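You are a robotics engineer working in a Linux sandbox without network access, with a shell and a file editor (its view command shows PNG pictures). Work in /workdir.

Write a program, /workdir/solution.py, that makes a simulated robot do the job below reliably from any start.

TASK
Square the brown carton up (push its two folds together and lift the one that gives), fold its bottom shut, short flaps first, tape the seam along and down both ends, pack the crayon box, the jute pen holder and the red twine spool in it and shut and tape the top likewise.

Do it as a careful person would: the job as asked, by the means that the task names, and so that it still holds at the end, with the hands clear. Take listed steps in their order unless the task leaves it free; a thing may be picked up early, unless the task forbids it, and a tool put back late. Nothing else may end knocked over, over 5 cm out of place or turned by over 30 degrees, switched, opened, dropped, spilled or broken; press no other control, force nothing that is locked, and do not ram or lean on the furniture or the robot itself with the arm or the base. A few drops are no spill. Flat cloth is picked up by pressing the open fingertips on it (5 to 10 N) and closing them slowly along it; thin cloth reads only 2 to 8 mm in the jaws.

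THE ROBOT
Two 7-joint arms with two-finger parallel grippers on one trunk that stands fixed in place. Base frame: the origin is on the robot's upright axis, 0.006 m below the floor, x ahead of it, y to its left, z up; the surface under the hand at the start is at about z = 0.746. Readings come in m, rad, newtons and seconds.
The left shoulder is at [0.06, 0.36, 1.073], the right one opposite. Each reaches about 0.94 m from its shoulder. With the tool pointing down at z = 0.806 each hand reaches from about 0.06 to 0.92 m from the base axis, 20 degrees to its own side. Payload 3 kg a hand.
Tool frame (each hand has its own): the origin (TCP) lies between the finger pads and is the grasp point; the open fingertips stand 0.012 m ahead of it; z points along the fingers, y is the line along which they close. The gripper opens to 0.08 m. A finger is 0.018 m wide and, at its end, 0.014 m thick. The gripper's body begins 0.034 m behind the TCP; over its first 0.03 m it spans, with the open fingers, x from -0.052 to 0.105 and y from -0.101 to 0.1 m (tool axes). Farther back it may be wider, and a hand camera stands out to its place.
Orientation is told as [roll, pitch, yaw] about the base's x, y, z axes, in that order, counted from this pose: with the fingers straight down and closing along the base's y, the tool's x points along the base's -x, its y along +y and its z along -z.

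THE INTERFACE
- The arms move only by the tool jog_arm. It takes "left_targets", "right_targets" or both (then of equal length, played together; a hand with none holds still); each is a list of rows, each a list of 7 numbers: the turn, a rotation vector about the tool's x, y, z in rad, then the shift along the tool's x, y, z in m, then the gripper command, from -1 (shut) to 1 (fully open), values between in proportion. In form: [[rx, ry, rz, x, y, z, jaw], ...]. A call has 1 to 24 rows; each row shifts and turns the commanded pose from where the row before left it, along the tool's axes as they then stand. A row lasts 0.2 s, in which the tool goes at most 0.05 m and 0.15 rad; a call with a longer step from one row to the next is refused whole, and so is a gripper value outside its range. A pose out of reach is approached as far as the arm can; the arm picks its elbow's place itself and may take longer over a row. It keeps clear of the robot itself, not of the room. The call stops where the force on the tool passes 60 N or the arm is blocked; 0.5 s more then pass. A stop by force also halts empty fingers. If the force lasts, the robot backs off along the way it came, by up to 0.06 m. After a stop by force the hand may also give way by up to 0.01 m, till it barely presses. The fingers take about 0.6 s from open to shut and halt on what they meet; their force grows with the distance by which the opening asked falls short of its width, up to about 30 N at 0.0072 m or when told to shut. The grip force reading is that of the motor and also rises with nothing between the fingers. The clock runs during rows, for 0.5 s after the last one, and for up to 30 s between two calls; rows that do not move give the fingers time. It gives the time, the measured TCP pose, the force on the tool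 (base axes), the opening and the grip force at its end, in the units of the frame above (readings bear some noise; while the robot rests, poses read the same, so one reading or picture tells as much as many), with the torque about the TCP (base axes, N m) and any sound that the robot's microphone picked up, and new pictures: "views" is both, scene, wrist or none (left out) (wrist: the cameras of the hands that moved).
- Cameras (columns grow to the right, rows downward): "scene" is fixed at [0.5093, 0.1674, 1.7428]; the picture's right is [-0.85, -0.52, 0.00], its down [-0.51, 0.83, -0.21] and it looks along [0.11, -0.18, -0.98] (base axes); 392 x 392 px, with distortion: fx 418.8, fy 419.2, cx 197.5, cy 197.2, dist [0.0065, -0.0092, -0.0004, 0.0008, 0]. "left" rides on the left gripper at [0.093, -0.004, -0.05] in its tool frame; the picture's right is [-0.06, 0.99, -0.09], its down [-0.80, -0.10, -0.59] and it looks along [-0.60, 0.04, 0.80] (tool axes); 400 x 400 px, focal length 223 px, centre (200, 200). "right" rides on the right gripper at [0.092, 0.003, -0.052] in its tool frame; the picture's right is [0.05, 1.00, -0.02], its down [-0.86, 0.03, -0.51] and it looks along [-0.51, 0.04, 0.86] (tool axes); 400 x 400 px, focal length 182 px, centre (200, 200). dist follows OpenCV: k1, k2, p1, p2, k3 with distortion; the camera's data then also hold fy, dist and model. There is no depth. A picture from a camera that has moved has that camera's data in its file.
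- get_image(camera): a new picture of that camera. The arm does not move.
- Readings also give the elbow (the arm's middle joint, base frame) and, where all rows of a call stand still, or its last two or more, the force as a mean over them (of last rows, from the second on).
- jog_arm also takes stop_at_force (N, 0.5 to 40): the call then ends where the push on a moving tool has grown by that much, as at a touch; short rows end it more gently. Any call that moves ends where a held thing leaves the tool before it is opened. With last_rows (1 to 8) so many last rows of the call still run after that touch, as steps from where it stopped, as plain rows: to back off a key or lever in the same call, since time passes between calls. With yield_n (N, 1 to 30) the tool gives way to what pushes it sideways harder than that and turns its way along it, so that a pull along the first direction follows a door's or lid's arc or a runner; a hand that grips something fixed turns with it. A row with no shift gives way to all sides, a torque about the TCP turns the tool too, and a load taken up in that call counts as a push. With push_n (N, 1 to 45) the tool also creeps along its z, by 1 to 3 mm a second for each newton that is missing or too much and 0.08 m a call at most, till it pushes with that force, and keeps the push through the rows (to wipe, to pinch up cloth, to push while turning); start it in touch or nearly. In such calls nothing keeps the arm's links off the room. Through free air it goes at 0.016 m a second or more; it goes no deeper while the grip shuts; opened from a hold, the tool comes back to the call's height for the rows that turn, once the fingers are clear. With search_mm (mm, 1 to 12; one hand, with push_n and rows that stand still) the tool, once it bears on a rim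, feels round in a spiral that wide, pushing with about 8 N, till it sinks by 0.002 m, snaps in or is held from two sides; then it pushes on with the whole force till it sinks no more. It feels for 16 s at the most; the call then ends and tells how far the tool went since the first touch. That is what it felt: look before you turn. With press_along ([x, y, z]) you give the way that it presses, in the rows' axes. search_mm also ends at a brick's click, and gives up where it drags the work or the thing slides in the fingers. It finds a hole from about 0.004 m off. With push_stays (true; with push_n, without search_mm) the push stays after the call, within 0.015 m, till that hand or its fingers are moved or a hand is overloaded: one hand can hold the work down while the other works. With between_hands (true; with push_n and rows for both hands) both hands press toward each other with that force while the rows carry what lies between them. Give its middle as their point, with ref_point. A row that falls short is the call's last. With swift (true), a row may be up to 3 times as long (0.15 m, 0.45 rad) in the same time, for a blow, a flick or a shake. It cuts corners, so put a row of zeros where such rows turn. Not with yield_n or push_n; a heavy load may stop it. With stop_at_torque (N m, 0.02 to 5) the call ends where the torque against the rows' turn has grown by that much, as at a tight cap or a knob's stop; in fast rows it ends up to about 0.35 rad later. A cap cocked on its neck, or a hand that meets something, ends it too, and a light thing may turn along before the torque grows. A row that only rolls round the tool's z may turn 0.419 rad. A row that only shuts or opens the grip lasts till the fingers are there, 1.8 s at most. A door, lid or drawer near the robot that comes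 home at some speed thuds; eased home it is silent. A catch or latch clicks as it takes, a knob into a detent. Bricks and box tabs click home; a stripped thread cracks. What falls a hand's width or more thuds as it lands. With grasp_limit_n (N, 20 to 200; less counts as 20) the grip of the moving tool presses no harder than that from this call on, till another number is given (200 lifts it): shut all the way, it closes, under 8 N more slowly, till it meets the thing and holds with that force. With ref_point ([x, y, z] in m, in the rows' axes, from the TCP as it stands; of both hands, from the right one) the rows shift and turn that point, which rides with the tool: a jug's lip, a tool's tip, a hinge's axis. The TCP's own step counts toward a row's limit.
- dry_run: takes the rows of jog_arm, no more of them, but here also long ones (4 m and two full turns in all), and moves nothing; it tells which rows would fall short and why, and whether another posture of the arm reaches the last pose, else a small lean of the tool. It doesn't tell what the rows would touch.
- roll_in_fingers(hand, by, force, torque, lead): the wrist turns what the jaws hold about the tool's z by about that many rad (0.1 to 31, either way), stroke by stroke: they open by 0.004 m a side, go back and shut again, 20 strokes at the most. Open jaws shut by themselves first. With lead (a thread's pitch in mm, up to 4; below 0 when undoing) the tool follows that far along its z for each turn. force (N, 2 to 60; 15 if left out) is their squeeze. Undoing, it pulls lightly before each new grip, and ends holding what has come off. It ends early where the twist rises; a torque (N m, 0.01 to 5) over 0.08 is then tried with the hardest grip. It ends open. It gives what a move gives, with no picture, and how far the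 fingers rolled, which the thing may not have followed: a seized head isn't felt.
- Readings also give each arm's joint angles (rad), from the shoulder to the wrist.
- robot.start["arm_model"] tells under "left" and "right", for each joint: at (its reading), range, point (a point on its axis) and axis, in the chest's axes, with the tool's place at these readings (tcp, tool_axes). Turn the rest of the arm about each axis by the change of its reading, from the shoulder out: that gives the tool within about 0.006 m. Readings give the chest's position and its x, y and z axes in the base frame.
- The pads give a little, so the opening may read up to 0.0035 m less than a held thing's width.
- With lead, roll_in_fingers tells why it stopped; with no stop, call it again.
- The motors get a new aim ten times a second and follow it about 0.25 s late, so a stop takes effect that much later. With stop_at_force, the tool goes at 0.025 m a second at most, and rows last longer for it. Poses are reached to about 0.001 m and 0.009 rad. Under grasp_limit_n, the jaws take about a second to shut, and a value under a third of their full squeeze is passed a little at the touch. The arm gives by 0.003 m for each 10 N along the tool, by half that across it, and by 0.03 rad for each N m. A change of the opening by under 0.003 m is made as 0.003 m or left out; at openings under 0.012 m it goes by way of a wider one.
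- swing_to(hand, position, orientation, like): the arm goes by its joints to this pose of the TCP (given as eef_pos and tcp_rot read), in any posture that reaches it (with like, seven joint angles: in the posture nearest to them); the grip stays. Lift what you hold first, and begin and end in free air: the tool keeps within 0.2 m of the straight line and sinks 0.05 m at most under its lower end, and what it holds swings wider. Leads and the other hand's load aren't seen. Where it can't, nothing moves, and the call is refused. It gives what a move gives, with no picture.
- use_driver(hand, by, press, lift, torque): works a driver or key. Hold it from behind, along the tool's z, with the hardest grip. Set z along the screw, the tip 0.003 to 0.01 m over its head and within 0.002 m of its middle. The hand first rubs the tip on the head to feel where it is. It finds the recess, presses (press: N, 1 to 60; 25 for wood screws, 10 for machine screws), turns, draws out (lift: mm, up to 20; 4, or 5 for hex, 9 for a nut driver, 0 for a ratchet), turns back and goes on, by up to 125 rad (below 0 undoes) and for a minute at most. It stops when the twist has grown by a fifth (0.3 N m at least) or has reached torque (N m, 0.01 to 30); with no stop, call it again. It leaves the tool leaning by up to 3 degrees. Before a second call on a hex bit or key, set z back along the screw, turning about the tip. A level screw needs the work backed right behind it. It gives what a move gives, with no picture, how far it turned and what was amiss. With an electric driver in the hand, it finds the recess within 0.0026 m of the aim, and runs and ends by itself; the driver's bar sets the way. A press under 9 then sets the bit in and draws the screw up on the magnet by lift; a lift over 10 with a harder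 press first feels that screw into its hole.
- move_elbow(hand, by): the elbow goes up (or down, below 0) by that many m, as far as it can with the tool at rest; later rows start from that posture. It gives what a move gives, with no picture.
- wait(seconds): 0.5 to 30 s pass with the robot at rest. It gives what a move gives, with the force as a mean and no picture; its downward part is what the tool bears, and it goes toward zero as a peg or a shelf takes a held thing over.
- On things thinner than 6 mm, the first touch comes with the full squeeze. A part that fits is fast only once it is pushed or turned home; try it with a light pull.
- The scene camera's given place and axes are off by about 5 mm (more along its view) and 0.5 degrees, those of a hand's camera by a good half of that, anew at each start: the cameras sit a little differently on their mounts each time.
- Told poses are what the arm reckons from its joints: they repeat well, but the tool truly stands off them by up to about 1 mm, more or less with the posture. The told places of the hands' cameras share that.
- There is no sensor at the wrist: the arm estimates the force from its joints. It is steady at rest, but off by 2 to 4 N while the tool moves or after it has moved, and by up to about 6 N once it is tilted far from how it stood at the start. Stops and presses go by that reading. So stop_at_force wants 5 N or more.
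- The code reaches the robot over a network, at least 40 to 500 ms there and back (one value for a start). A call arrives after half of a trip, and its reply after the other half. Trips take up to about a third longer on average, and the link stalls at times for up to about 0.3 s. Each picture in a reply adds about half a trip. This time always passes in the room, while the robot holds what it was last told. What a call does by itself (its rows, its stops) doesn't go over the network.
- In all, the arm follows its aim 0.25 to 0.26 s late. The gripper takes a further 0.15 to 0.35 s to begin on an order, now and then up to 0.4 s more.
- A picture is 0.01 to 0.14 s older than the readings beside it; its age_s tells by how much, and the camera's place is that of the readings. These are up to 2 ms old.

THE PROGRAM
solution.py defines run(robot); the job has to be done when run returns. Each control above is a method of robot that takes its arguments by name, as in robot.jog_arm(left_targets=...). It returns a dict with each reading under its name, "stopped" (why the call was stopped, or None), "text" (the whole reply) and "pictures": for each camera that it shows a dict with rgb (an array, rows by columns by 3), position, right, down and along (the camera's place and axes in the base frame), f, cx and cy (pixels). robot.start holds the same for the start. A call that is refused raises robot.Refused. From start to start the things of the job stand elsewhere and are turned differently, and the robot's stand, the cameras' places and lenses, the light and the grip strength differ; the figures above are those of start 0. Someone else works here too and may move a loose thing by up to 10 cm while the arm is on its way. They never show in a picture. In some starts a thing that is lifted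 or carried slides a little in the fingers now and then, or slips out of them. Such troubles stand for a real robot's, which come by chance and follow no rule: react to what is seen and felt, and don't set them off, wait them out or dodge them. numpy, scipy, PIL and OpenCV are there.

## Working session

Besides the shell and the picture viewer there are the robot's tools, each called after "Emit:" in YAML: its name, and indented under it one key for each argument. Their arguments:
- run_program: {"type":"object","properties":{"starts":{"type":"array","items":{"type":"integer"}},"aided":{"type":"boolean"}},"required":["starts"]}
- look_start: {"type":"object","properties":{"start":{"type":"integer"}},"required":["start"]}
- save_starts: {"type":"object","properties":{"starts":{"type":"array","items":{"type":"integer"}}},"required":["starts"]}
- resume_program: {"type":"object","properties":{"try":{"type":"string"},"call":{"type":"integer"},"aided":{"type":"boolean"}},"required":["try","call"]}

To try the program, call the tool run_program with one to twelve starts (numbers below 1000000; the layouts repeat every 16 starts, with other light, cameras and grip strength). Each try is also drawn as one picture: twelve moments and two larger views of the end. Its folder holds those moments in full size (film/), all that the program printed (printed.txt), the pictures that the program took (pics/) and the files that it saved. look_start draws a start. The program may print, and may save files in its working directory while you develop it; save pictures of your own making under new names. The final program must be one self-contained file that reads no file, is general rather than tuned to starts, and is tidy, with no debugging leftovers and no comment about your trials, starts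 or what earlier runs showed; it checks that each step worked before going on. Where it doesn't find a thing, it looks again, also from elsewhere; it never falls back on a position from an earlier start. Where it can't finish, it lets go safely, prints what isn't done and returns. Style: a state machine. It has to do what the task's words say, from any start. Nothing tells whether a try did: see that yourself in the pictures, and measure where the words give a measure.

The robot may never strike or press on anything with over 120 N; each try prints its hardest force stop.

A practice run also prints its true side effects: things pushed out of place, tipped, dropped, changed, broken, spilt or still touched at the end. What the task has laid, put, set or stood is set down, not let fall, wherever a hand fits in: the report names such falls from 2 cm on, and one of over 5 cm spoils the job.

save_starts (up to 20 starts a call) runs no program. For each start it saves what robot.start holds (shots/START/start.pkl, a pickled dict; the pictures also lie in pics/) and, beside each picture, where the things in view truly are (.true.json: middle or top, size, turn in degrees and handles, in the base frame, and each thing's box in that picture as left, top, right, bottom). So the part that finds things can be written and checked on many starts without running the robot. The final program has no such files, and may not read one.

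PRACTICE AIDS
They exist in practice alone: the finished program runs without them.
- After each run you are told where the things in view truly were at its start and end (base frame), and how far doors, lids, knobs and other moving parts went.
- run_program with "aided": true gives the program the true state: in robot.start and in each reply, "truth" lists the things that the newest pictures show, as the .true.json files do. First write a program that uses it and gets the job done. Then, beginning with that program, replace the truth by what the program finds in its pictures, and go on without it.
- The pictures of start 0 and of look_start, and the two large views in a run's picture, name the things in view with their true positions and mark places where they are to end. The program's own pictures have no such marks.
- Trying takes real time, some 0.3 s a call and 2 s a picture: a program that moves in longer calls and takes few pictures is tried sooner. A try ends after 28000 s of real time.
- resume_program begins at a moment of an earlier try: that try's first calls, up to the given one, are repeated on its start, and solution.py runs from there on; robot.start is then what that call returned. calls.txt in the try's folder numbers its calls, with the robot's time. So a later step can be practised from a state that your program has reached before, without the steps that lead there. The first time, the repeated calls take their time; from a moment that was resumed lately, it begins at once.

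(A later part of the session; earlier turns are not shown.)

```bash
cd /workdir && cat src/g_job.py
```

```text
ROLLER, LEG, FAR_PITCH, NEAR_PITCH = vec(GUN_GRIP - GUN_ROLLER[0], GUN_ROLLER[1], 0), 0.044, -36, 66


class Job:
    """The job as a state machine: each state is a method that does one step, checks it and gives the next state."""

    def __init__(self, robot):
        self.hands, self.room = Hands(robot), Room()
        self.carton = self.gun_home = self.held = self.lost = None
        self.taped, self.setbacks = set(), Counter()
        self.lookouts = cycle([(0.36, 0.27, 1.2), (0.4, 0.22, 1.14), (0.32, 0.32, 1.15)])

    # Looking

    def rest(self, place, height, bearings=(130, -130)):
        """Both hands go to either side above a place, and give their views of it."""
        poses = {hand: Frame(place.point + 0.2 * outward + height * Z, leaning(outward, 5, outward), OPEN)
                 for hand, outward in zip(HANDS, (toward(place.yaw + angle) for angle in bearings))}
        with suppress(Shortfall):
            self.hands.move({hand: [pose] for hand, pose in poses.items()})
        for hand, pose in poses.items():
            self.hands.relax(hand, pose)
        self.hands.trail.clear()
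        return [self.hands.view(hand) for hand in HANDS]

    def stand_back(self):
        """Raises the hands out of the scene camera's way, to another place each time."""
        x, y, z = next(self.lookouts)
        self.hands.both(lambda side: [Frame((x, side * y, z), DOWN, OPEN)])
        self.hands.trail.clear()

    def make_way(self, hand):
        """Takes the other hand out of this one's way."""
        other, side = next(pair for pair in HANDS.items() if pair[0] != hand)
        self.hands.one(other, Frame((0.35, side * 0.27, 1.08), self.hands.aim[other].axes))

    def see_flat(self):
        room = self.room
        views = self.rest(Place(room.flat.point, room.flat.yaw / 2), 0.3)
        score, place = search(views, FLAT, room.flat, square_grid(0.13, 0.13, 0.012), 0.012, 45, 5)[0]
        if score < 0.25:
            raise Setback("the flat carton is not where it was")
        shift, room.flat = place.distance(room.flat), place
        return shift

    def see_carton(self, views=None, **expected):
        carton = replace(self.carton, **expected)
        for bearings in ((130, -130), (90, -90), (160, -50)):
            score, seen = carton.fitted(views or self.rest(carton.place, 0.34 if carton.upright else 0.4, bearings))
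            if score > 0.26:
                self.carton = seen
                return seen
            views = None
        raise Setback("the carton does not stand as it should")

    def see_thing(self, thing, span=0.13):
        """Looks for a thing near where it was, from where its hand is, and tells whether it is there."""
        views = [self.hands.view(thing.hand)]
        shifts = square_grid(span, span, 0.008)
        near = thing.find(views, thing.place, square_grid(0.016, 0.016, 0.008), 0.008)
        far = thing.find(views, thing.place, shifts[self.room.clearance(thing.place.world(shifts), thing) > 0.015], 0.008)
        score, place = far if far[0] > near[0] + 0.08 * (near[0] > thing.sure) else near
        if score > thing.sure:
            place, thing.sizes = polish(views, thing.shape, place, type(thing).sizes, thing.slack)
            thing.place = Place(place.point, place.yaw if thing.period else thing.place.yaw)
        return score > thing.sure

    def seek(self, forms, views, near=None, beside=None):
        """The score, place and form of the best match on the table, near a place or else where beside(spots) > 0."""
        room, step = self.room, 0.024 if forms[0] is self.room.gun else 0.012
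        bodies = [room.leaflet.world(LEAFLET[:, :3]), *(thing.hull() for thing in room.others(forms[0]))]
        for view, body in product(views, bodies + ([self.carton.hull()] if self.carton else [])):
            view.hide(body)
        middle = near or room.table.moved(0.28)
        shifts = square_grid(0.17, 0.17, step) if near else square_grid(0.29, TABLE_HALF, step)
        free = room.clearance(middle.world(shifts), forms[0]) > 0.015
        if beside:
            free &= beside(middle.world(shifts)) > 0
        return max(((*form.find(views, middle, shifts[free], step), form) for form in forms), key=lambda found: found[0])

    def look_down(self, place):
        """Two views of a place from the nearer hand, turned two ways."""
        hand = self.room.nearer_hand(place.point)
        self.make_way(hand)
        for camera in (HANDS[hand] * Y, -X):
            self.hands.one(hand, Frame(self.room.lookout(hand, place.point), tool_axes(-Z, camera), OPEN))
            yield self.hands.view(hand)

    def hunt(self, thing):
        """Looks for a thing where it was last and then all over the table, and gives it as it lies, if it is found."""
        forms, tried = [thing, *thing.tumbles()], []
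        place = Place((*thing.place.point[:2], self.room.table.point[2]))
        for _ in range(4):
            if tried:
                self.stand_back()
                views = [View(self.hands.picture("scene")), *map(self.hands.view, HANDS)]
                place = self.seek(forms, views, beside=lambda spots: np.linalg.norm(spots[:, None] - tried, axis=2).min(1) - 0.06)[1]
            tried.append(place.point)
            score, place, form = self.seek(forms, list(self.look_down(place)), near=place)
            self.hands.trail.clear()
            if score > form.sure:
                thing.place = form.place = place
                return form
        return None

    # Getting ready

    def survey(self):
        hands, room = self.hands, self.room
        start = hands.robot.start["pictures"]
        shots = {hand: [(View(start[hand]), hands.pose(hand))] for hand in HANDS}
        self.stand_back()
        views = [View(hands.picture("scene"))]
        for hand in HANDS:
            picture = hands.picture(hand)
            hands.mount_error[hand] = mount_error(shots[hand] + [(View(picture), hands.pose(hand))])
            views.append(View(picture, hands.pose(hand), hands.mount_error[hand]))
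        score, flat = search(views, FLAT, Place((0.58, 0, 0.74)), square_grid(0.24, 0.62, 0.024), 0.024, 72, 8, 20)[0]
        views += self.rest(Place(flat.point, bearing(flat.point)), 0.36)
        near = square_grid(0.03, 0.03, 0.006)
        score, flat = max((search(views[1:], FLAT, flat.moved(z=z), near, 0.006, 6, 2, 1)[0]
                           for z in np.arange(-0.03, 0.031, 0.004)), key=lambda pair: pair[0])
        if score < 0.25:
            raise Setback("the flat carton is not to be seen")
        room.flat = flat
        front = Place(flat.point, bearing(flat.point)).moved(-0.2)
        room.table = search(views, TABLE, front, square_grid(0.2, 0.3, 0.03), 0.03, 36, 4, 20)[0][1]
        room.leaflet = search(views, LEAFLET, room.table.moved(0.42), square_grid(0.18, 0.36, 0.024), 0.024, 42, 7, 20)[0][1]
        for thing in room.loose:
            score, thing.place, _ = self.seek([thing], views, beside=room.from_flat)
            if score < thing.sure / 2:
                raise Setback(f"the {thing.name} is not to be seen")
        return self.feel_table

    def feel_table(self):
        hands, room = self.hands, self.room
        self.stand_back()
        hand, spot = room.bare_spot()
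        pose = Frame(spot + TIP * Z, DOWN, 0.02)
        hands.one(hand, pose.shifted(0.2 * Z), pose.shifted(0.015 * Z))
        if not hands.one(hand, pose.shifted(-0.015 * Z), step=0.002, stop_at_force=6):
            raise Setback("the table is not where it was seen")
        room.set_height(hands.pose(hand).point[2] - TIP)
        hands.one(hand, pose.shifted(0.25 * Z))
        self.gun_home = room.gun.place
        room.choose_work_place()
        return self.make_room

    def make_room(self):
        room = self.room
        for thing in (room.gun, room.holder, room.spool, room.box):
            if room.in_the_way(thing):
                self.park(thing)
                if room.in_the_way(thing):
                    raise Setback(f"there is no room for the {thing.name}")
                return self.make_room
        return self.slide

    def slide(self):
        """The hands slide the flat carton by its folds to where it is squared."""
        room = self.room
        if self.see_flat() > 0.03:
            return self.make_room
        if room.flat.distance(room.squaring) < 0.012 and abs(room.flat.yaw - room.squaring.yaw) < 3:
            return self.square
        used, x, way = next(room.slides())
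        if len(used) == 1:
            self.make_way(used[0])

        def hold(side, off, height):
            axes = leaning(side * Y, 7, -X)
            return Frame(vec(x, side * (FLAT_HALF + off), height) - axes @ (0, side * OPEN / 2, TIP), axes, OPEN)

        def through(*stations, **pace):
            self.hands.move({hand: [carried(place, hold(HANDS[hand], *how)) for place, *how in stations] for hand in used}, **pace)

        through((way[0], 0.008, 0.13), (way[0], 0.008, 0.025))
        through((way[0], 0.008, 0.002), (way[0], -0.004, 0.002), step=0.005)
        through(*((place, -0.004, 0.002) for place in way[1:]), (way[-1], 0.008, 0.006), (way[-1], 0.008, 0.1),
                step=0.015, spin=0.08)
        room.flat = way[-1]
        return self.slide

    # Picking and placing

    def clearance(self, points, thing):
        return np.minimum(self.room.clearance(points, thing), self.carton.distance(points) if self.carton else 1)

    def hand_clearance(self, pose, thing):
        wrist, (centres, radii) = pose.at(z=-WRIST), hand_balls(pose)
        forearm = self.carton.distance(self.room.forearm(thing.hand, wrist)) - 0.08 if self.carton else 1
        return min(*(self.clearance(centres, thing) - radii), self.room.wrist_room(wrist), forearm)

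    def choose_grip(self, thing, grips):
        """The grip, if any, that has room and comes most easily to the thing's hand."""
        def cost(grip):
            pose = carried(thing.place, grip)
            return 30 * max(0.015 - self.hand_clearance(pose, thing), 0) + (twist(thing.hand, pose.axes) / 250) ** 2 + grip.axes[2, 2]

        for grip in sorted(grips, key=cost):
            pose = carried(thing.place, grip)
            if self.hand_clearance(pose, thing) < -0.015:
                break
            if self.room.stretch(thing.hand, pose.at(z=-WRIST)) < 0.8 and self.hands.reaches(thing.hand, pose.shifted(0.2 * Z), pose):
                return grip
        return None

    def approach(self, thing, grips):
        """Brings the hand to just above a thing, looking at it twice on the way, and gives the grip out of grips()."""
        hands, seen = self.hands, True
        for _ in range(4):
            grip = seen and self.choose_grip(thing, grips())
            if not grip:
                break
            hands.one(thing.hand, carried(thing.place, grip).shifted(0.22 * Z))
            hands.trail.clear()
            for height in (0.13, 0.05):
                was = thing.place
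                hands.one(thing.hand, carried(was, grip).shifted(height * Z), step=0.025)
                seen = self.see_thing(thing)
                if not seen or was.distance(thing.place) > 0.02 or abs(wrap(was.yaw - thing.place.yaw)) > 15:
                    break
            else:
                return grip
            hands.retrace()
        self.lost = self.lost or thing
        raise Setback(f"the {thing.name} is " + ("out of reach" if seen else "not where it was seen"))

    def take(self, thing, grips=None):
        hands, hand, grip = self.hands, thing.hand, self.approach(thing, grips or thing.grips)
        pose = carried(thing.place, grip)
        if hands.one(hand, pose.shifted(0.04 * Z), pose, step=0.005, stop_at_force=8):
            self.lost = self.lost or thing
            raise Setback(f"the fingers met something on the way down to the {thing.name}")
        if abs(hands.grip(hand, 0, grasp_limit_n=thing.squeeze) - thing.width) > 0.008:
            raise Setback(f"the fingers did not get the {thing.name}")
        self.held = thing
        return grip

    def put(self, pose, place, deeper=0.002):
        """Lowers what is held to a pose of the hand, or until it stands, and leaves it at that place."""
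        hands, thing, hand = self.hands, self.held, self.held.hand
        if self.lost_hold():
            raise Setback(f"the {thing.name} has slipped out")
        hands.one(hand, pose.shifted(0.02 * Z, 0), step=0.02)
        hands.one(hand, pose.shifted(-deeper * Z, 0), step=0.003, stop_at_force=8)
        hands.grip(hand, hands.pose(hand).gap + 0.014)
        hands.trail.clear()
        self.held, thing.place = None, place
        out = hands.aim[hand].shifted(-0.08 * abs(pose.axes[2, 1]) * pose.axes[:, 2])  # from under it, if a finger is there
        hands.one(hand, out, out.shifted(0.2 * Z), step=0.025)

    def park(self, thing, place=None):
        """Carries a thing out of the way, or to a place, as low as the others allow, and sets it down."""
        def merit(lift):
            steps = [step.moved(z=lift) for step in way]
            return min(0, *(self.hand_clearance(carried(step, grip), thing) for step in steps),
                       *(self.clearance(thing.hull(step), thing).min() - 0.012 for step in steps)) - 0.02 * lift

        self.make_way(thing.hand)
        grip = self.take(thing)
        way = [thing.place, *thing.place.way_to(place or self.room.parking(thing, grip))]
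        lift = max((0.085 if thing is self.room.gun else 0.02, 0.09, 0.15, 0.22, 0.29), key=merit)
        self.hands.one(thing.hand, *(carried(step, grip).shifted(lift * Z, 0) for step in way), step=0.025)
        self.put(carried(way[-1], grip), way[-1])

    # Squaring the carton and turning it

    def square(self):
        """One hand backs a fold while the other pushes the opposite fold toward it and lifts it, if it gives."""
        hands, flat, side = self.hands, self.room.flat, self.room.backed
        backer, lifter = list(HANDS)[::side]
        outward = side * flat.left

        def fold(angle):
            return flat.point + outward * (FLAT_HALF - 0.04 * min(1, 1 - cos(angle)))

        def backing(angle, push, rise=0.0):
            lean = np.clip((angle - 50) / 2, 0, 22)
            height = 0.001 + 0.018 * sin(lean)
            block = vec(0.046 * cos(lean) - 0.055 * sin(lean), height + 0.046 * sin(lean) + 0.055 * cos(lean))
            inward = min(-BOARD * sin(angle), ((block[1] - BOARD) * cos(angle) - BOARD) / sin(angle) - block[0])
            axes = leaning(outward, lean, outward)
            return Frame(fold(angle) - outward * (inward + push) + Z * (height + rise) - axes @ (-0.009, 0, TIP), axes, 0.04)

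        def lifting(angle, push, rise=0.0):
            axes = leaning(-outward, 4.5, -flat.ahead)
            pad = fold(angle) - outward * (0.22 + 0.15 * cos(angle) + BOARD * sin(angle) - push)
            return Frame(pad + Z * (0.003 + 0.15 * sin(angle) + rise) - axes @ (0, -side * OPEN / 2, TIP), axes, OPEN)
< truncated lines 290-448 >
...ONG]))

        def arc(angles):
            return lambda side: [self.on_flap(side, angle, 0.055 - 0.015 * max(angle, 0) / 90, 35) for angle in angles]

        self.hands.both(lambda side: [self.on_flap(side, first, 0.14, 35, 0.04), self.on_flap(side, first, 0.055, 35, 0.02)])
        if self.hands.both(arc([*range(first, 45, 15), 50]), step=0.004, stop_at_force=22):
            self.hands.retrace()
            self.see_carton()
            return self.turn_across
        self.hands.both(arc((60, 75, 90, 102)), step=0.004)
        self.hands.both(lambda side: arc((75, 60, 45, 30))(side) + [self.on_flap(side, 0, 0.14, 35, 0.04)], step=0.012)
        if min(self.see_carton(flaps=(90, 90, 45, 45)).flaps[LONG]) < 30:
            raise Setback("a long flap sprang back")
        return self.tape

    def spread(self):
        """Bends the long flaps out to let a hand into the carton; bent farther, they would not stay in later."""
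        def arc(angles):
            return lambda side: [self.on_flap(side, -a, 0.055 - a / 9000, 15 + a / 10, face=-1) for a in angles]

        self.hands.both(lambda side: [self.on_flap(side, 0, radius, 15, off, -1)
                                      for radius, off in ((0.14, 0), (0.1, 0.012), (0.055, 0.012))])
        self.hands.both(arc(range(10, 101, 15)), step=0.005)
        self.hands.both(lambda side: arc(range(90, 14, -15))(side) + [self.on_flap(side, -15, 0.14, 15, face=-1)], step=0.012)
        if max(self.see_carton(flaps=(0, 0, -48, -48)).flaps[LONG]) > -35:
            raise Setback("a long flap sprang back")
        return self.pack

    def raise_long(self):
        first = int(min(self.carton.flaps[LONG]))

        def under(side, angle, off=0.0):
            return self.on_flap(side, angle, 0.06, np.interp(angle, (-70, -20), (52, 35)), off)

        def outside(side):
            return under(side, first, 0.01).shifted(0.03 * side * self.carton.place.left)

        self.hands.both(lambda side: [outside(side).shifted(0.1 * Z), outside(side)])
        self.hands.both(lambda side: [under(side, first, 0.01)] + [under(side, a) for a in np.linspace(first, 20, 8)], step=0.006)
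        self.hands.both(lambda side: [under(side, a) for a in (0, -15, -30)] + [under(side, -30).shifted(0.1 * Z)], step=0.015)
        if max(map(abs, self.see_carton(flaps=(0, 0, 0, 0)).flaps[LONG])) > 20:
            raise Setback("a long flap does not stay up")
        return self.turn_across

    # Taping

    def hold_seam(self, pose):
        """The left fingertips press both long flaps flat."""
        self.hands.one("left", pose.shifted(0.12 * Z + 0.12 * self.carton.place.left), pose.shifted(0.07 * Z))
        self.hands.one("left", pose, step=0.006)

    def leave_seam(self):
        pose, aside = self.hands.aim["left"], self.carton.place.at(-0.07, 0.24, self.carton.top + 0.12)
        self.hands.one("left", pose.shifted(0.07 * Z), Frame(aside, pose.axes))

    def roller(self, x, z, pitch, y=0.0):
        """The right hand with the gun's roller x along the seam and z over it, the handle leaning back by pitch."""
        place = self.carton.place
        axes = tool_axes(place.left, Z * cos(pitch) - place.ahead * sin(pitch))
        return Frame(place.at(x, y, self.carton.top + z) - axes @ ROLLER, axes, 0)

    def roll(self, *stations, step=0.006):
        self.hands.one("right", *(self.roller(*station) for station in stations), step=step)
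        if self.hands.pose("right").gap > self.held.width + 0.004:
            raise Setback("the tape gun has twisted in the fingers")

    def press_roller(self, end, z, pitch):
        """Edges the roller toward an end wall until the wrist's torque shows that it presses firmly, and gives its x."""
        lever = -ROLLER @ (cos(pitch), sin(pitch), 0)

        def push_at(x):
            self.roll((end * x, z, pitch))
            return -end * self.carton.place.left @ self.hands.state["right_wrist_torque"] / lever

        x, touches, idle = 0.13, 0, push_at(0.132)
        while x > 0.107:
            x -= 0.001 if touches else 0.002
            push = push_at(x) - idle
            touches += push > 2
            if push > 5.5 or touches > 7:
                return end * x
        raise Setback("the roller does not meet the carton")

    def lay_leg(self, end, first, last, pitch):
        """Rolls tape along an end wall from one height to another, and gives the roller's x and the pitch.

        If no tape is heard to run, it is done again with the gun pointing more squarely at the wall, so that it can
        press harder before it pries the fingers open."""
        for pitch in pitch - end * np.array([0, 9, 18]):
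            self.hands.heard = ""
            x = self.press_roller(end, first, pitch)
            self.roll((x, last, pitch))
            if self.hands.heard.count("rip") > 1 or not self.hands.reaches("right", self.roller(end * 0.132, first, pitch - end * 9)):
                break
        return x, pitch

    def lay_strip(self):
        """Lays tape up the far end, along the seam and down the near end, and cuts it by tipping the blade in.

        The roller passes clear of the two edges, as it would catch on them."""
        place = self.carton.place
        self.hands.swing_elbow_out("right", 0.65 + 2.7 * place.local(self.room.SHOULDERS["right"])[1])
        self.hold_seam(Frame(place.at(-0.07, 0, self.carton.top + 0.002), tool_axes(-Z, -place.ahead), OPEN))
        self.roll((0.138, -LEG, -23), step=0.02)
        x, pitch = self.lay_leg(1, -LEG, -0.005, FAR_PITCH)
        self.roll((x + 0.004, 0, pitch), (x + 0.002, 0.018, -20), (x - 0.017, 0.018, -15), (x - 0.018, 0.007, -15), step=0.004)
        self.roll((0.08, 0.007, 0), (0.045, 0.007, 0))
        self.leave_seam()
        self.roll((-0.095, 0.007, 10), (-0.1, 0.007, 55), step=0.008)
        self.hold_seam(self.on_flap(1, 90, FLAP, 30, -0.008).shifted(0.04 * place.ahead))
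        self.roll((-0.108, 0.007, 55), (-0.112, 0.015, 55), (-0.13, 0.015, 60), step=0.003)
        x, _ = self.lay_leg(-1, -0.008, -LEG, NEAR_PITCH)
        self.hands.heard = ""
        self.roll((x, -LEG, 56), (x, -LEG, 46), (x, -LEG, 36))
        if "snap" not in self.hands.heard:
            self.roll((x + 0.003, -LEG, 28))
        self.carton.shut = True
        self.roll((-0.15, -LEG, 36))

    def straighten_gun(self):
        """The left fingertips push the gun's plate back to where it was before it sagged in the right fingers."""
        hands, left, was, hanging = self.hands, self.carton.place.left, self.hands.aim["right"], self.roller(0, 0.08, 0)
        push = touching(leaning(left, 45, left), 0.02, hanging.at(-0.11, 0, 0.028), left)
        hands.move({"left": [push.shifted(0.14 * left)], "right": [hanging]})
        hands.one("left", push.shifted(0.05 * left), push, push, step=0.008)
        hands.move({"left": [push.shifted(0.14 * left)], "right": [hanging, was]})

    def tape(self):
        hands, gun, place = self.hands, self.room.gun, self.carton.place
        way_in = [Frame(place.at(-0.05, -0.3, 0.33), tool_axes(-Z, -place.ahead), 0), self.roller(0.02, 0.08, 0, -0.27)]
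        hands.one("left", hands.aim["left"].shifted(0.12 * place.left))
        grip = self.take(gun)
        handle = hands.view("right").red_share()
        hands.one("right", hands.aim["right"].shifted(0.05 * Z), step=0.01)
        hands.one("right", hands.aim["right"].shifted(0.25 * Z), *way_in, self.roller(0.14, 0.08, -5))
        if hands.view("right").red_share() > 1.2 * handle:  # the handle has come nearer to the camera
            self.straighten_gun()
        try:
            self.lay_strip()
        except Setback as setback:
            if self.lost_hold():
                raise
            print(setback)
            away = 0.03 * unit(hands.aim["right"].world(ROLLER) - place.at(z=self.carton.top - 0.1))
            hands.one("right", hands.aim["right"].shifted(away), step=0.01)
        self.leave_seam()
        home = self.gun_home if self.carton.upright else gun.place
        hands.one("right", hands.aim["right"].shifted(0.11 * Z), *way_in[::-1], carried(home, grip).shifted(0.28 * Z, 0))
        self.put(carried(home, grip), home)
        return self.check_tape

    def check_tape(self):
        place, top = self.carton.place, self.carton.top
        views = self.rest(place, top + 0.13, (160, -35)) + self.rest(place, top + 0.22)
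        if self.see_carton(views, flaps=(90, 90, 90, 90), shut=True).tape_contrast(views).min() < 0.07:
            self.carton.shut = False
            raise Setback("the strip is not whole")
        self.taped.add("top" if self.carton.upright else "bottom")
        self.setbacks.clear()
        return self.tidy_up if self.carton.upright else self.tip_on_end

    def tidy_up(self):
        gun = self.room.gun
        if gun.place.distance(self.gun_home) > 0.025 or abs(wrap(gun.place.yaw - self.gun_home.yaw)) > 12:
            self.park(gun, self.gun_home)

    # Packing

    def pack(self):
        """The crayon box is laid across the middle and the other two stand on it, clear of the short flaps' swing."""
        hands, room, place = self.hands, self.room, self.carton.place
        if not room.goods:
            return self.raise_long
        thing = room.goods[0]
        hand, side = thing.hand, HANDS[thing.hand]
        self.make_way(hand)
        grip = self.take(thing, thing.working_grips)
        y, z = 0.004 * side, BOARD
        if thing is not room.box:
            y = np.clip(place.local(room.box.place.point)[1], -0.008, 0.008)
            y += HANDS[room.spool.hand] * (0.031 if thing is room.spool else -0.031)
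            z += room.box.sizes[2]
        goal = Place(place.at(0, y, z), place.yaw + side * 90 - bearing(grip.axes[:, 0]))
        pose = carried(goal, grip).shifted(0, 0)
        if thing is room.box:
            edge, tilt = goal.point - side * thing.sizes[0] * place.left, turn(place.ahead, side * 15)
            pose = Frame(edge + tilt @ (pose.point - edge), tilt @ pose.axes, 0)
        over_flaps = self.carton.top + FLAP + 0.015
        hands.one(hand, hands.aim[hand].shifted(over_flaps * Z), pose.shifted((over_flaps - z) * Z), step=0.03)
        slant = side * (place.yaw - bearing(place.point - room.SHOULDERS[hand]))
        hands.swing_elbow_out(hand, (27 - slant) / 25)  # keeps the forearm off the near short flap
        self.put(pose, goal, z - 0.0015)
        if not self.see_thing(thing, 0.04):
            self.lost = thing
            return self.recover
        room.loose.remove(thing)
        self.see_carton()
        return self.pack

    # Setbacks

    def lost_hold(self):
        slipped = "left the tool" in (self.hands.state["stopped"] or "")
        return self.held and (slipped or self.hands.pose(self.held.hand).gap < self.held.width / 2)

    def let_go(self):
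        """Takes the hands back out of the work, which also sets down what they hold where it was taken."""
        if self.lost_hold():
            self.lost = self.lost or self.held
            self.lost.place = Place((*self.hands.pose(self.held.hand).point[:2], self.room.table.point[2]))
            self.hands.trail.clear()
        self.hands.retrace()
        self.held = None
        for hand in HANDS:
            pose, clear = self.hands.aim[hand], self.hands.robot.start[hand + "_eef_pos"][2] - 0.05
            with suppress(Setback):
                self.hands.one(hand, pose.shifted(max(clear - pose.point[2], 0) * Z))
        self.hands.trail.clear()

    def set_right(self, thing, form):
        """Takes a tumbled thing to a free place and lets it down on its foot."""
        up, down = form.ways(self.take(form))
        place = self.room.parking(thing, down[-1])
        way = [carried(form.place, pose) for pose in up] + [carried(place, pose) for pose in down]
        for part in (way[:len(up)], way[len(up):-1]):
            self.hands.one(form.hand, *part, step=0.02, spin=0.1)
        self.put(way[-1], place)

    def retrieve(self):
        """Finds a thing that has slipped out or been moved, and sets it where it can be taken and is out of the way."""
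        room, thing = self.room, self.lost
        form = self.hunt(thing)
        if form is None:
            if thing is room.gun or not (self.carton and self.carton.catches(thing.place.point)):
                raise Setback(f"the {thing.name} is not to be seen")
            room.loose.remove(thing)
        else:
            if thing is not room.gun and room.stretch(thing.hand, thing.place.at(z=0.3)) > 0.78:
                thing.hand = form.hand = room.nearer_hand(thing.place.point)
            self.make_way(thing.hand)
            if form is not thing:
                self.set_right(thing, form)
                return self.retrieve
            for other in room.loose:
                if room.in_the_way(other) or (other is thing and not self.choose_grip(thing, thing.working_grips())):
                    self.park(other)
        self.lost = None
        return self.recover

    def recover(self):
        """Looks how things stand and gives the state that goes on from there."""
        if self.room.work is None:
            return self.survey
        carton = self.carton and self.see_carton()
        if self.lost:
            return self.retrieve
        if carton is None:
            return self.make_room
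        if carton.stance == "across":
            return self.turn_along if carton.short_level else self.square_again
        if carton.stance != "along":
            return self.stand_up if carton.stance == "lying" else self.set_upright
        if "bottom" in self.taped and not carton.upright:
            return self.tip_on_end
        if carton.shut:
            return self.check_tape
        if carton.upright and self.room.goods:
            return self.spread if max(carton.flaps[LONG]) > -35 else self.pack
        if min(carton.flaps[LONG]) < -20:
            return self.raise_long
        return self.fold_long if carton.short_level or min(carton.flaps[LONG]) > 25 else self.turn_across

    def run(self, state=None):
        state = state or self.survey
        for _ in range(100):
            state = state and self.step(state)
        done = {"squaring the carton": self.carton and self.carton.stance != "lying",
                "shutting and taping the bottom": "bottom" in self.taped,
                **{f"packing the {thing.name}": False for thing in self.room.goods},
                "shutting and taping the top": "top" in self.taped}
        print("Done." if all(done.values()) else "Not done: " + ", ".join(step for step in done if not done[step]))

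    def step(self, state):
        try:
            return state()
        except Setback as setback:
            print(f"{state.__name__}: {setback}")
            self.setbacks[state.__name__] += 0.5 if self.lost_hold() else 1
            self.let_go()
            return self.recover if self.setbacks[state.__name__] < 4 else None


def run(robot):
    Job(robot).run()
```

```bash
cd /workdir && sed -n 288,450p src/g_job.py
```

```text
            pad = fold(angle) - outward * (0.22 + 0.15 * cos(angle) + BOARD * sin(angle) - push)
            return Frame(pad + Z * (0.003 + 0.15 * sin(angle) + rise) - axes @ (0, -side * OPEN / 2, TIP), axes, OPEN)

        def through(stations, step=0.005):
            hands.move({backer: [backing(*s) for s in stations], lifter: [lifting(*s) for s in stations]}, step=step)

        through([(2, -0.015, 0.15), (2, -0.008, 0.02), (2, -0.008)], 0.03)
        through([(2, 0.01), (4, 0.014), (7, 0.016), (10, 0.012)])
        through([(15, 0.008), (20, 0.006), (30, 0.005), (40, 0.004), (48, 0.003)])
        if np.linalg.norm(hands.force(lifter)) > 16:
            self.room.backed = -side
            raise Setback(f"the {lifter} fold does not give")
        through([(angle, 0.003) for angle in range(60, 91, 10)])
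        hands.move({backer: [backing(97, 0.003)], lifter: [lifting(97, 0.003, -0.003)]}, step=0.005)
        hands.one(backer, backing(97, -0.012), backing(97, -0.02, 0.003), backing(97, -0.025, 0.04),
                  backing(97, -0.1, 0.15), backing(97, -0.14, 0.25))
        hands.one(lifter, *(lifting(angle, 0, -0.004) for angle in (100, 110, 120, 127, 133, 127, 120, 110, 100, 90)),
                  lifting(90, -0.005, 0.05), step=0.01)
        self.carton = Carton(Place(fold(90) - 0.11 * outward, flat.yaw), "lying", skew=14 * side)
        return self.stand_up

    def roll_over(self, half, grasp, release, tilt):
        """Both hands squeeze the carton, lift it, roll its near side up and set it on the rolling place, which it gives.

        grasp and release are where the fingertips are at first and at last, as (ahead, up) from the carton's place."""
        hands, place = self.hands, self.carton.place
        goal = Place(self.room.rolling.point, place.yaw)
        start, target = place.at(grasp[0], 0, grasp[1]), goal.at(release[0], 0, release[1])
        top = vec(*(start + target)[:2] / 2, place.point[2] + 0.192)

        def squeeze(side, point, roll, reach=half - 0.003):
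            camera, dip = Z * sin(roll) - place.ahead * cos(roll), tilt * roll / 90
            axes = tool_axes(-side * place.left * cos(dip) - camera * sin(dip), camera)
            return Frame(point + side * place.left * (reach + 0.009 * sin(dip)) - axes @ (0, 0, TIP), axes, 0.03)

        def above(side, off, rise, lean):
            outward = side * place.left
            return Frame(start + (half + off) * outward + rise * Z, leaning(outward, lean, -place.ahead), 0.03)

        def beside(side, rise):
            return squeeze(side, start + rise * Z, 0, half + 0.025 + 0.12 * max(sin(-side * self.carton.skew), 0))

        hands.both(lambda side: [above(side, 0.11, 0.16, 0), above(side, 0.06, 0.14, 50)])
        hands.raise_elbow("left")
        hands.both(lambda side: [beside(side, 0.11)])
        hands.raise_elbow("left")
        hands.both(lambda side: [beside(side, 0)])
        hands.both(lambda side: [squeeze(side, start, 0)], step=0.005)
        hands.both(lambda side: [squeeze(side, top, roll) for roll in range(0, 91, 10)]
                   + [squeeze(side, target + 0.01 * Z, 90)], step=0.02, spin=0.1)
        hands.both(lambda side: [squeeze(side, target, 90), squeeze(side, target, 90, half + 0.025)], step=0.004)
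        hands.trail.clear()
        hands.both(lambda side: [squeeze(side, vec(*target[:2], place.point[2] + 0.28), 90, half + 0.035)])
        return goal

    def stand_up(self):
        if abs(self.see_carton().skew) > 35:
            raise Setback("the carton does not stay square")
        place = self.roll_over(HALF_LENGTH, (0, 0.118), (0.04, 0.129), 0)
        self.see_carton(place=place, stance="across", skew=0)
        return self.fold_short

    def tip_on_end(self):
        place = self.roll_over(HALF_WIDTH, (0, 0.129), (0.035, 0.114), 8)
        self.see_carton(place=place.moved(0.035), stance="on end")
        return self.set_upright

    def set_upright(self):
        place = self.roll_over(HALF_WIDTH, (-0.035, 0.145), (0.031, 0.09), 8)
        self.see_carton(place=place, stance="along", upright=True, flaps=(0, 0, 0, 0), shut=False)
        return self.spread

    def swivel(self, stance):
        """The right hand pinches a long flap and turns the carton by a quarter, back onto the work place."""
        carton, work = self.carton, self.room.work
        outward, quarter = (X, -90) if carton.stance == "across" else (-Y, 90)
        axes = tool_axes(-Z, np.cross(outward, Z))
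        pinch = Frame(outward * HALF_WIDTH + Z * (carton.top + 0.058), axes, 0)
        lean = -0.06 * sin(carton.flaps[3]) * outward
        first = carried(carton.place, pinch.shifted(lean, 0.06))
        self.hands.move({"left": [self.hands.aim["left"].shifted(0.12 * carton.place.left)],
                         "right": [first.shifted(0.08 * Z), first]})
        self.hands.one("right", carried(carton.place, pinch.shifted(0, 0.04)), step=0.01)
        if not 0.0015 < self.hands.grip("right", 0, grasp_limit_n=200) < 0.006:
            raise Setback("the fingers did not get the flap")
        self.hands.one("right", *(carried(place, pinch) for place in carton.place.way_to(work.moved(yaw=quarter), 20)))
        self.hands.grip("right", 0.05)
        self.hands.one("right", self.hands.aim["right"].shifted(0.08 * Z))
        self.see_carton(place=work, stance=stance)

    # The flaps

    def on_flap(self, side, angle, radius, lean, off=0.0, face=1):
        """A fingertip on the flap at one side, `radius` from its crease; face is 1 outside and -1 inside."""
        carton = self.carton
        outward = side * carton.place.left
        along, normal = Z * cos(angle) - outward * sin(angle), face * (outward * cos(angle) + Z * sin(angle))
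        if carton.stance == "across":
            crease = carton.place.at(0.004, side * HALF_LENGTH, carton.middle + SHORT_HINGE) - 0.008 * carton.place.ahead
            axes, fingers = leaning(outward, lean, toward(carton.place.yaw + side * 158)), (-side,)
        else:
            crease = carton.place.at(0, side * HALF_WIDTH, carton.middle + LONG_HINGE)
            axes, fingers = leaning(outward, lean, outward), (-1, 1)
        return touching(axes, 0.06, crease + along * radius + normal * (0.002 + off), normal, fingers)

    def fold_short(self):
        """Bends the short flaps far in, so that they spring back to about level.

        They bind on the long flaps if the carton has sprung out of square. Pushing off their middles works against that,
        and where they bind even so, the fingertips drag the carton square."""
        hands, carton = self.hands, self.carton
        squaring = self.room.backed * (-1 if carton.upright else 1) * carton.place.ahead
        free = [(0, 0.055, 40), (15, 0.054, 40), (30, 0.052, 38), (45, 0.05, 35)]
        tight = [(57, 0.047, 33), (69, 0.044, 30), (80, 0.04, 25), (90, 0.036, 20), (105, 0.032, 20), (120, 0.03, 20)]
        deep = [(135, 0.03, 20), (150, 0.03, 12), (166, 0.03, 8), (180, 0.03, 0)]

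        def through(stations, drag=0.0):
            return lambda side: [self.on_flap(side, *s).shifted(side * (drag - 0.005) * squaring) for s in stations]

        hands.both(through([(0, 0.13, 30, 0.04), (0, 0.055, 40, 0.015)]))
        hands.both(through(free), step=0.006)
        drag = 0
        for station in tight:
            for drag in (drag, 0.0055, 0.01):
                hands.both(through([station], drag), step=0.003)
                load = np.mean([np.linalg.norm(hands.force(hand)) for hand in HANDS])
                if load < 14:
                    break
            if load > 18:
                raise Setback("the short flaps bind")
        hands.both(through(deep, drag), step=0.003)
        hands.both(through((tight + deep)[:1:-1] + [(90, 0.03, 25, 0.12)], drag), step=0.012)
        if not self.see_carton(flaps=(95, 95, *carton.flaps[LONG])).short_level:
            raise Setback("the short flaps do not stay level")
        return self.turn_along

    def square_again(self):
        """Each hand pinches a long flap and they shift the carton square, which frees short flaps that bind."""
        hands, carton = self.hands, self.carton

        def pinch(side, skew, gap, rise=0.0):
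            point = vec(-side * HALF_WIDTH, side * (0.08 + HALF_WIDTH * sin(skew)), carton.top + 0.058 + rise)
            return carried(carton.place, Frame(point, leaning(side * Y, 10, side * Y), gap))

        hands.both(lambda side: [pinch(side, carton.skew, 0.05, rise) for rise in (0.09, 0.04)])
        hands.both(lambda side: [pinch(side, carton.skew, 0.05)], step=0.01)
        hands.both(lambda side: [pinch(side, carton.skew, 0)] * 3, grasp_limit_n=200)
        hands.both(lambda side: [pinch(side, -3 * np.sign(carton.skew), 0)], step=0.002)
        hands.both(lambda side: [pinch(side, 0, 0.05)] * 3 + [pinch(side, 0, 0.05, 0.09)])
        return self.turn_along if self.see_carton(skew=0).short_level else self.fold_short

    def turn_along(self):
        self.swivel("along")
        return self.fold_long

    def turn_across(self):
        self.swivel("across")
        return self.fold_short

    def fold_long(self):
        first = int(min(0, *self.carton.flaps[LONG]))

        def arc(angles):
```

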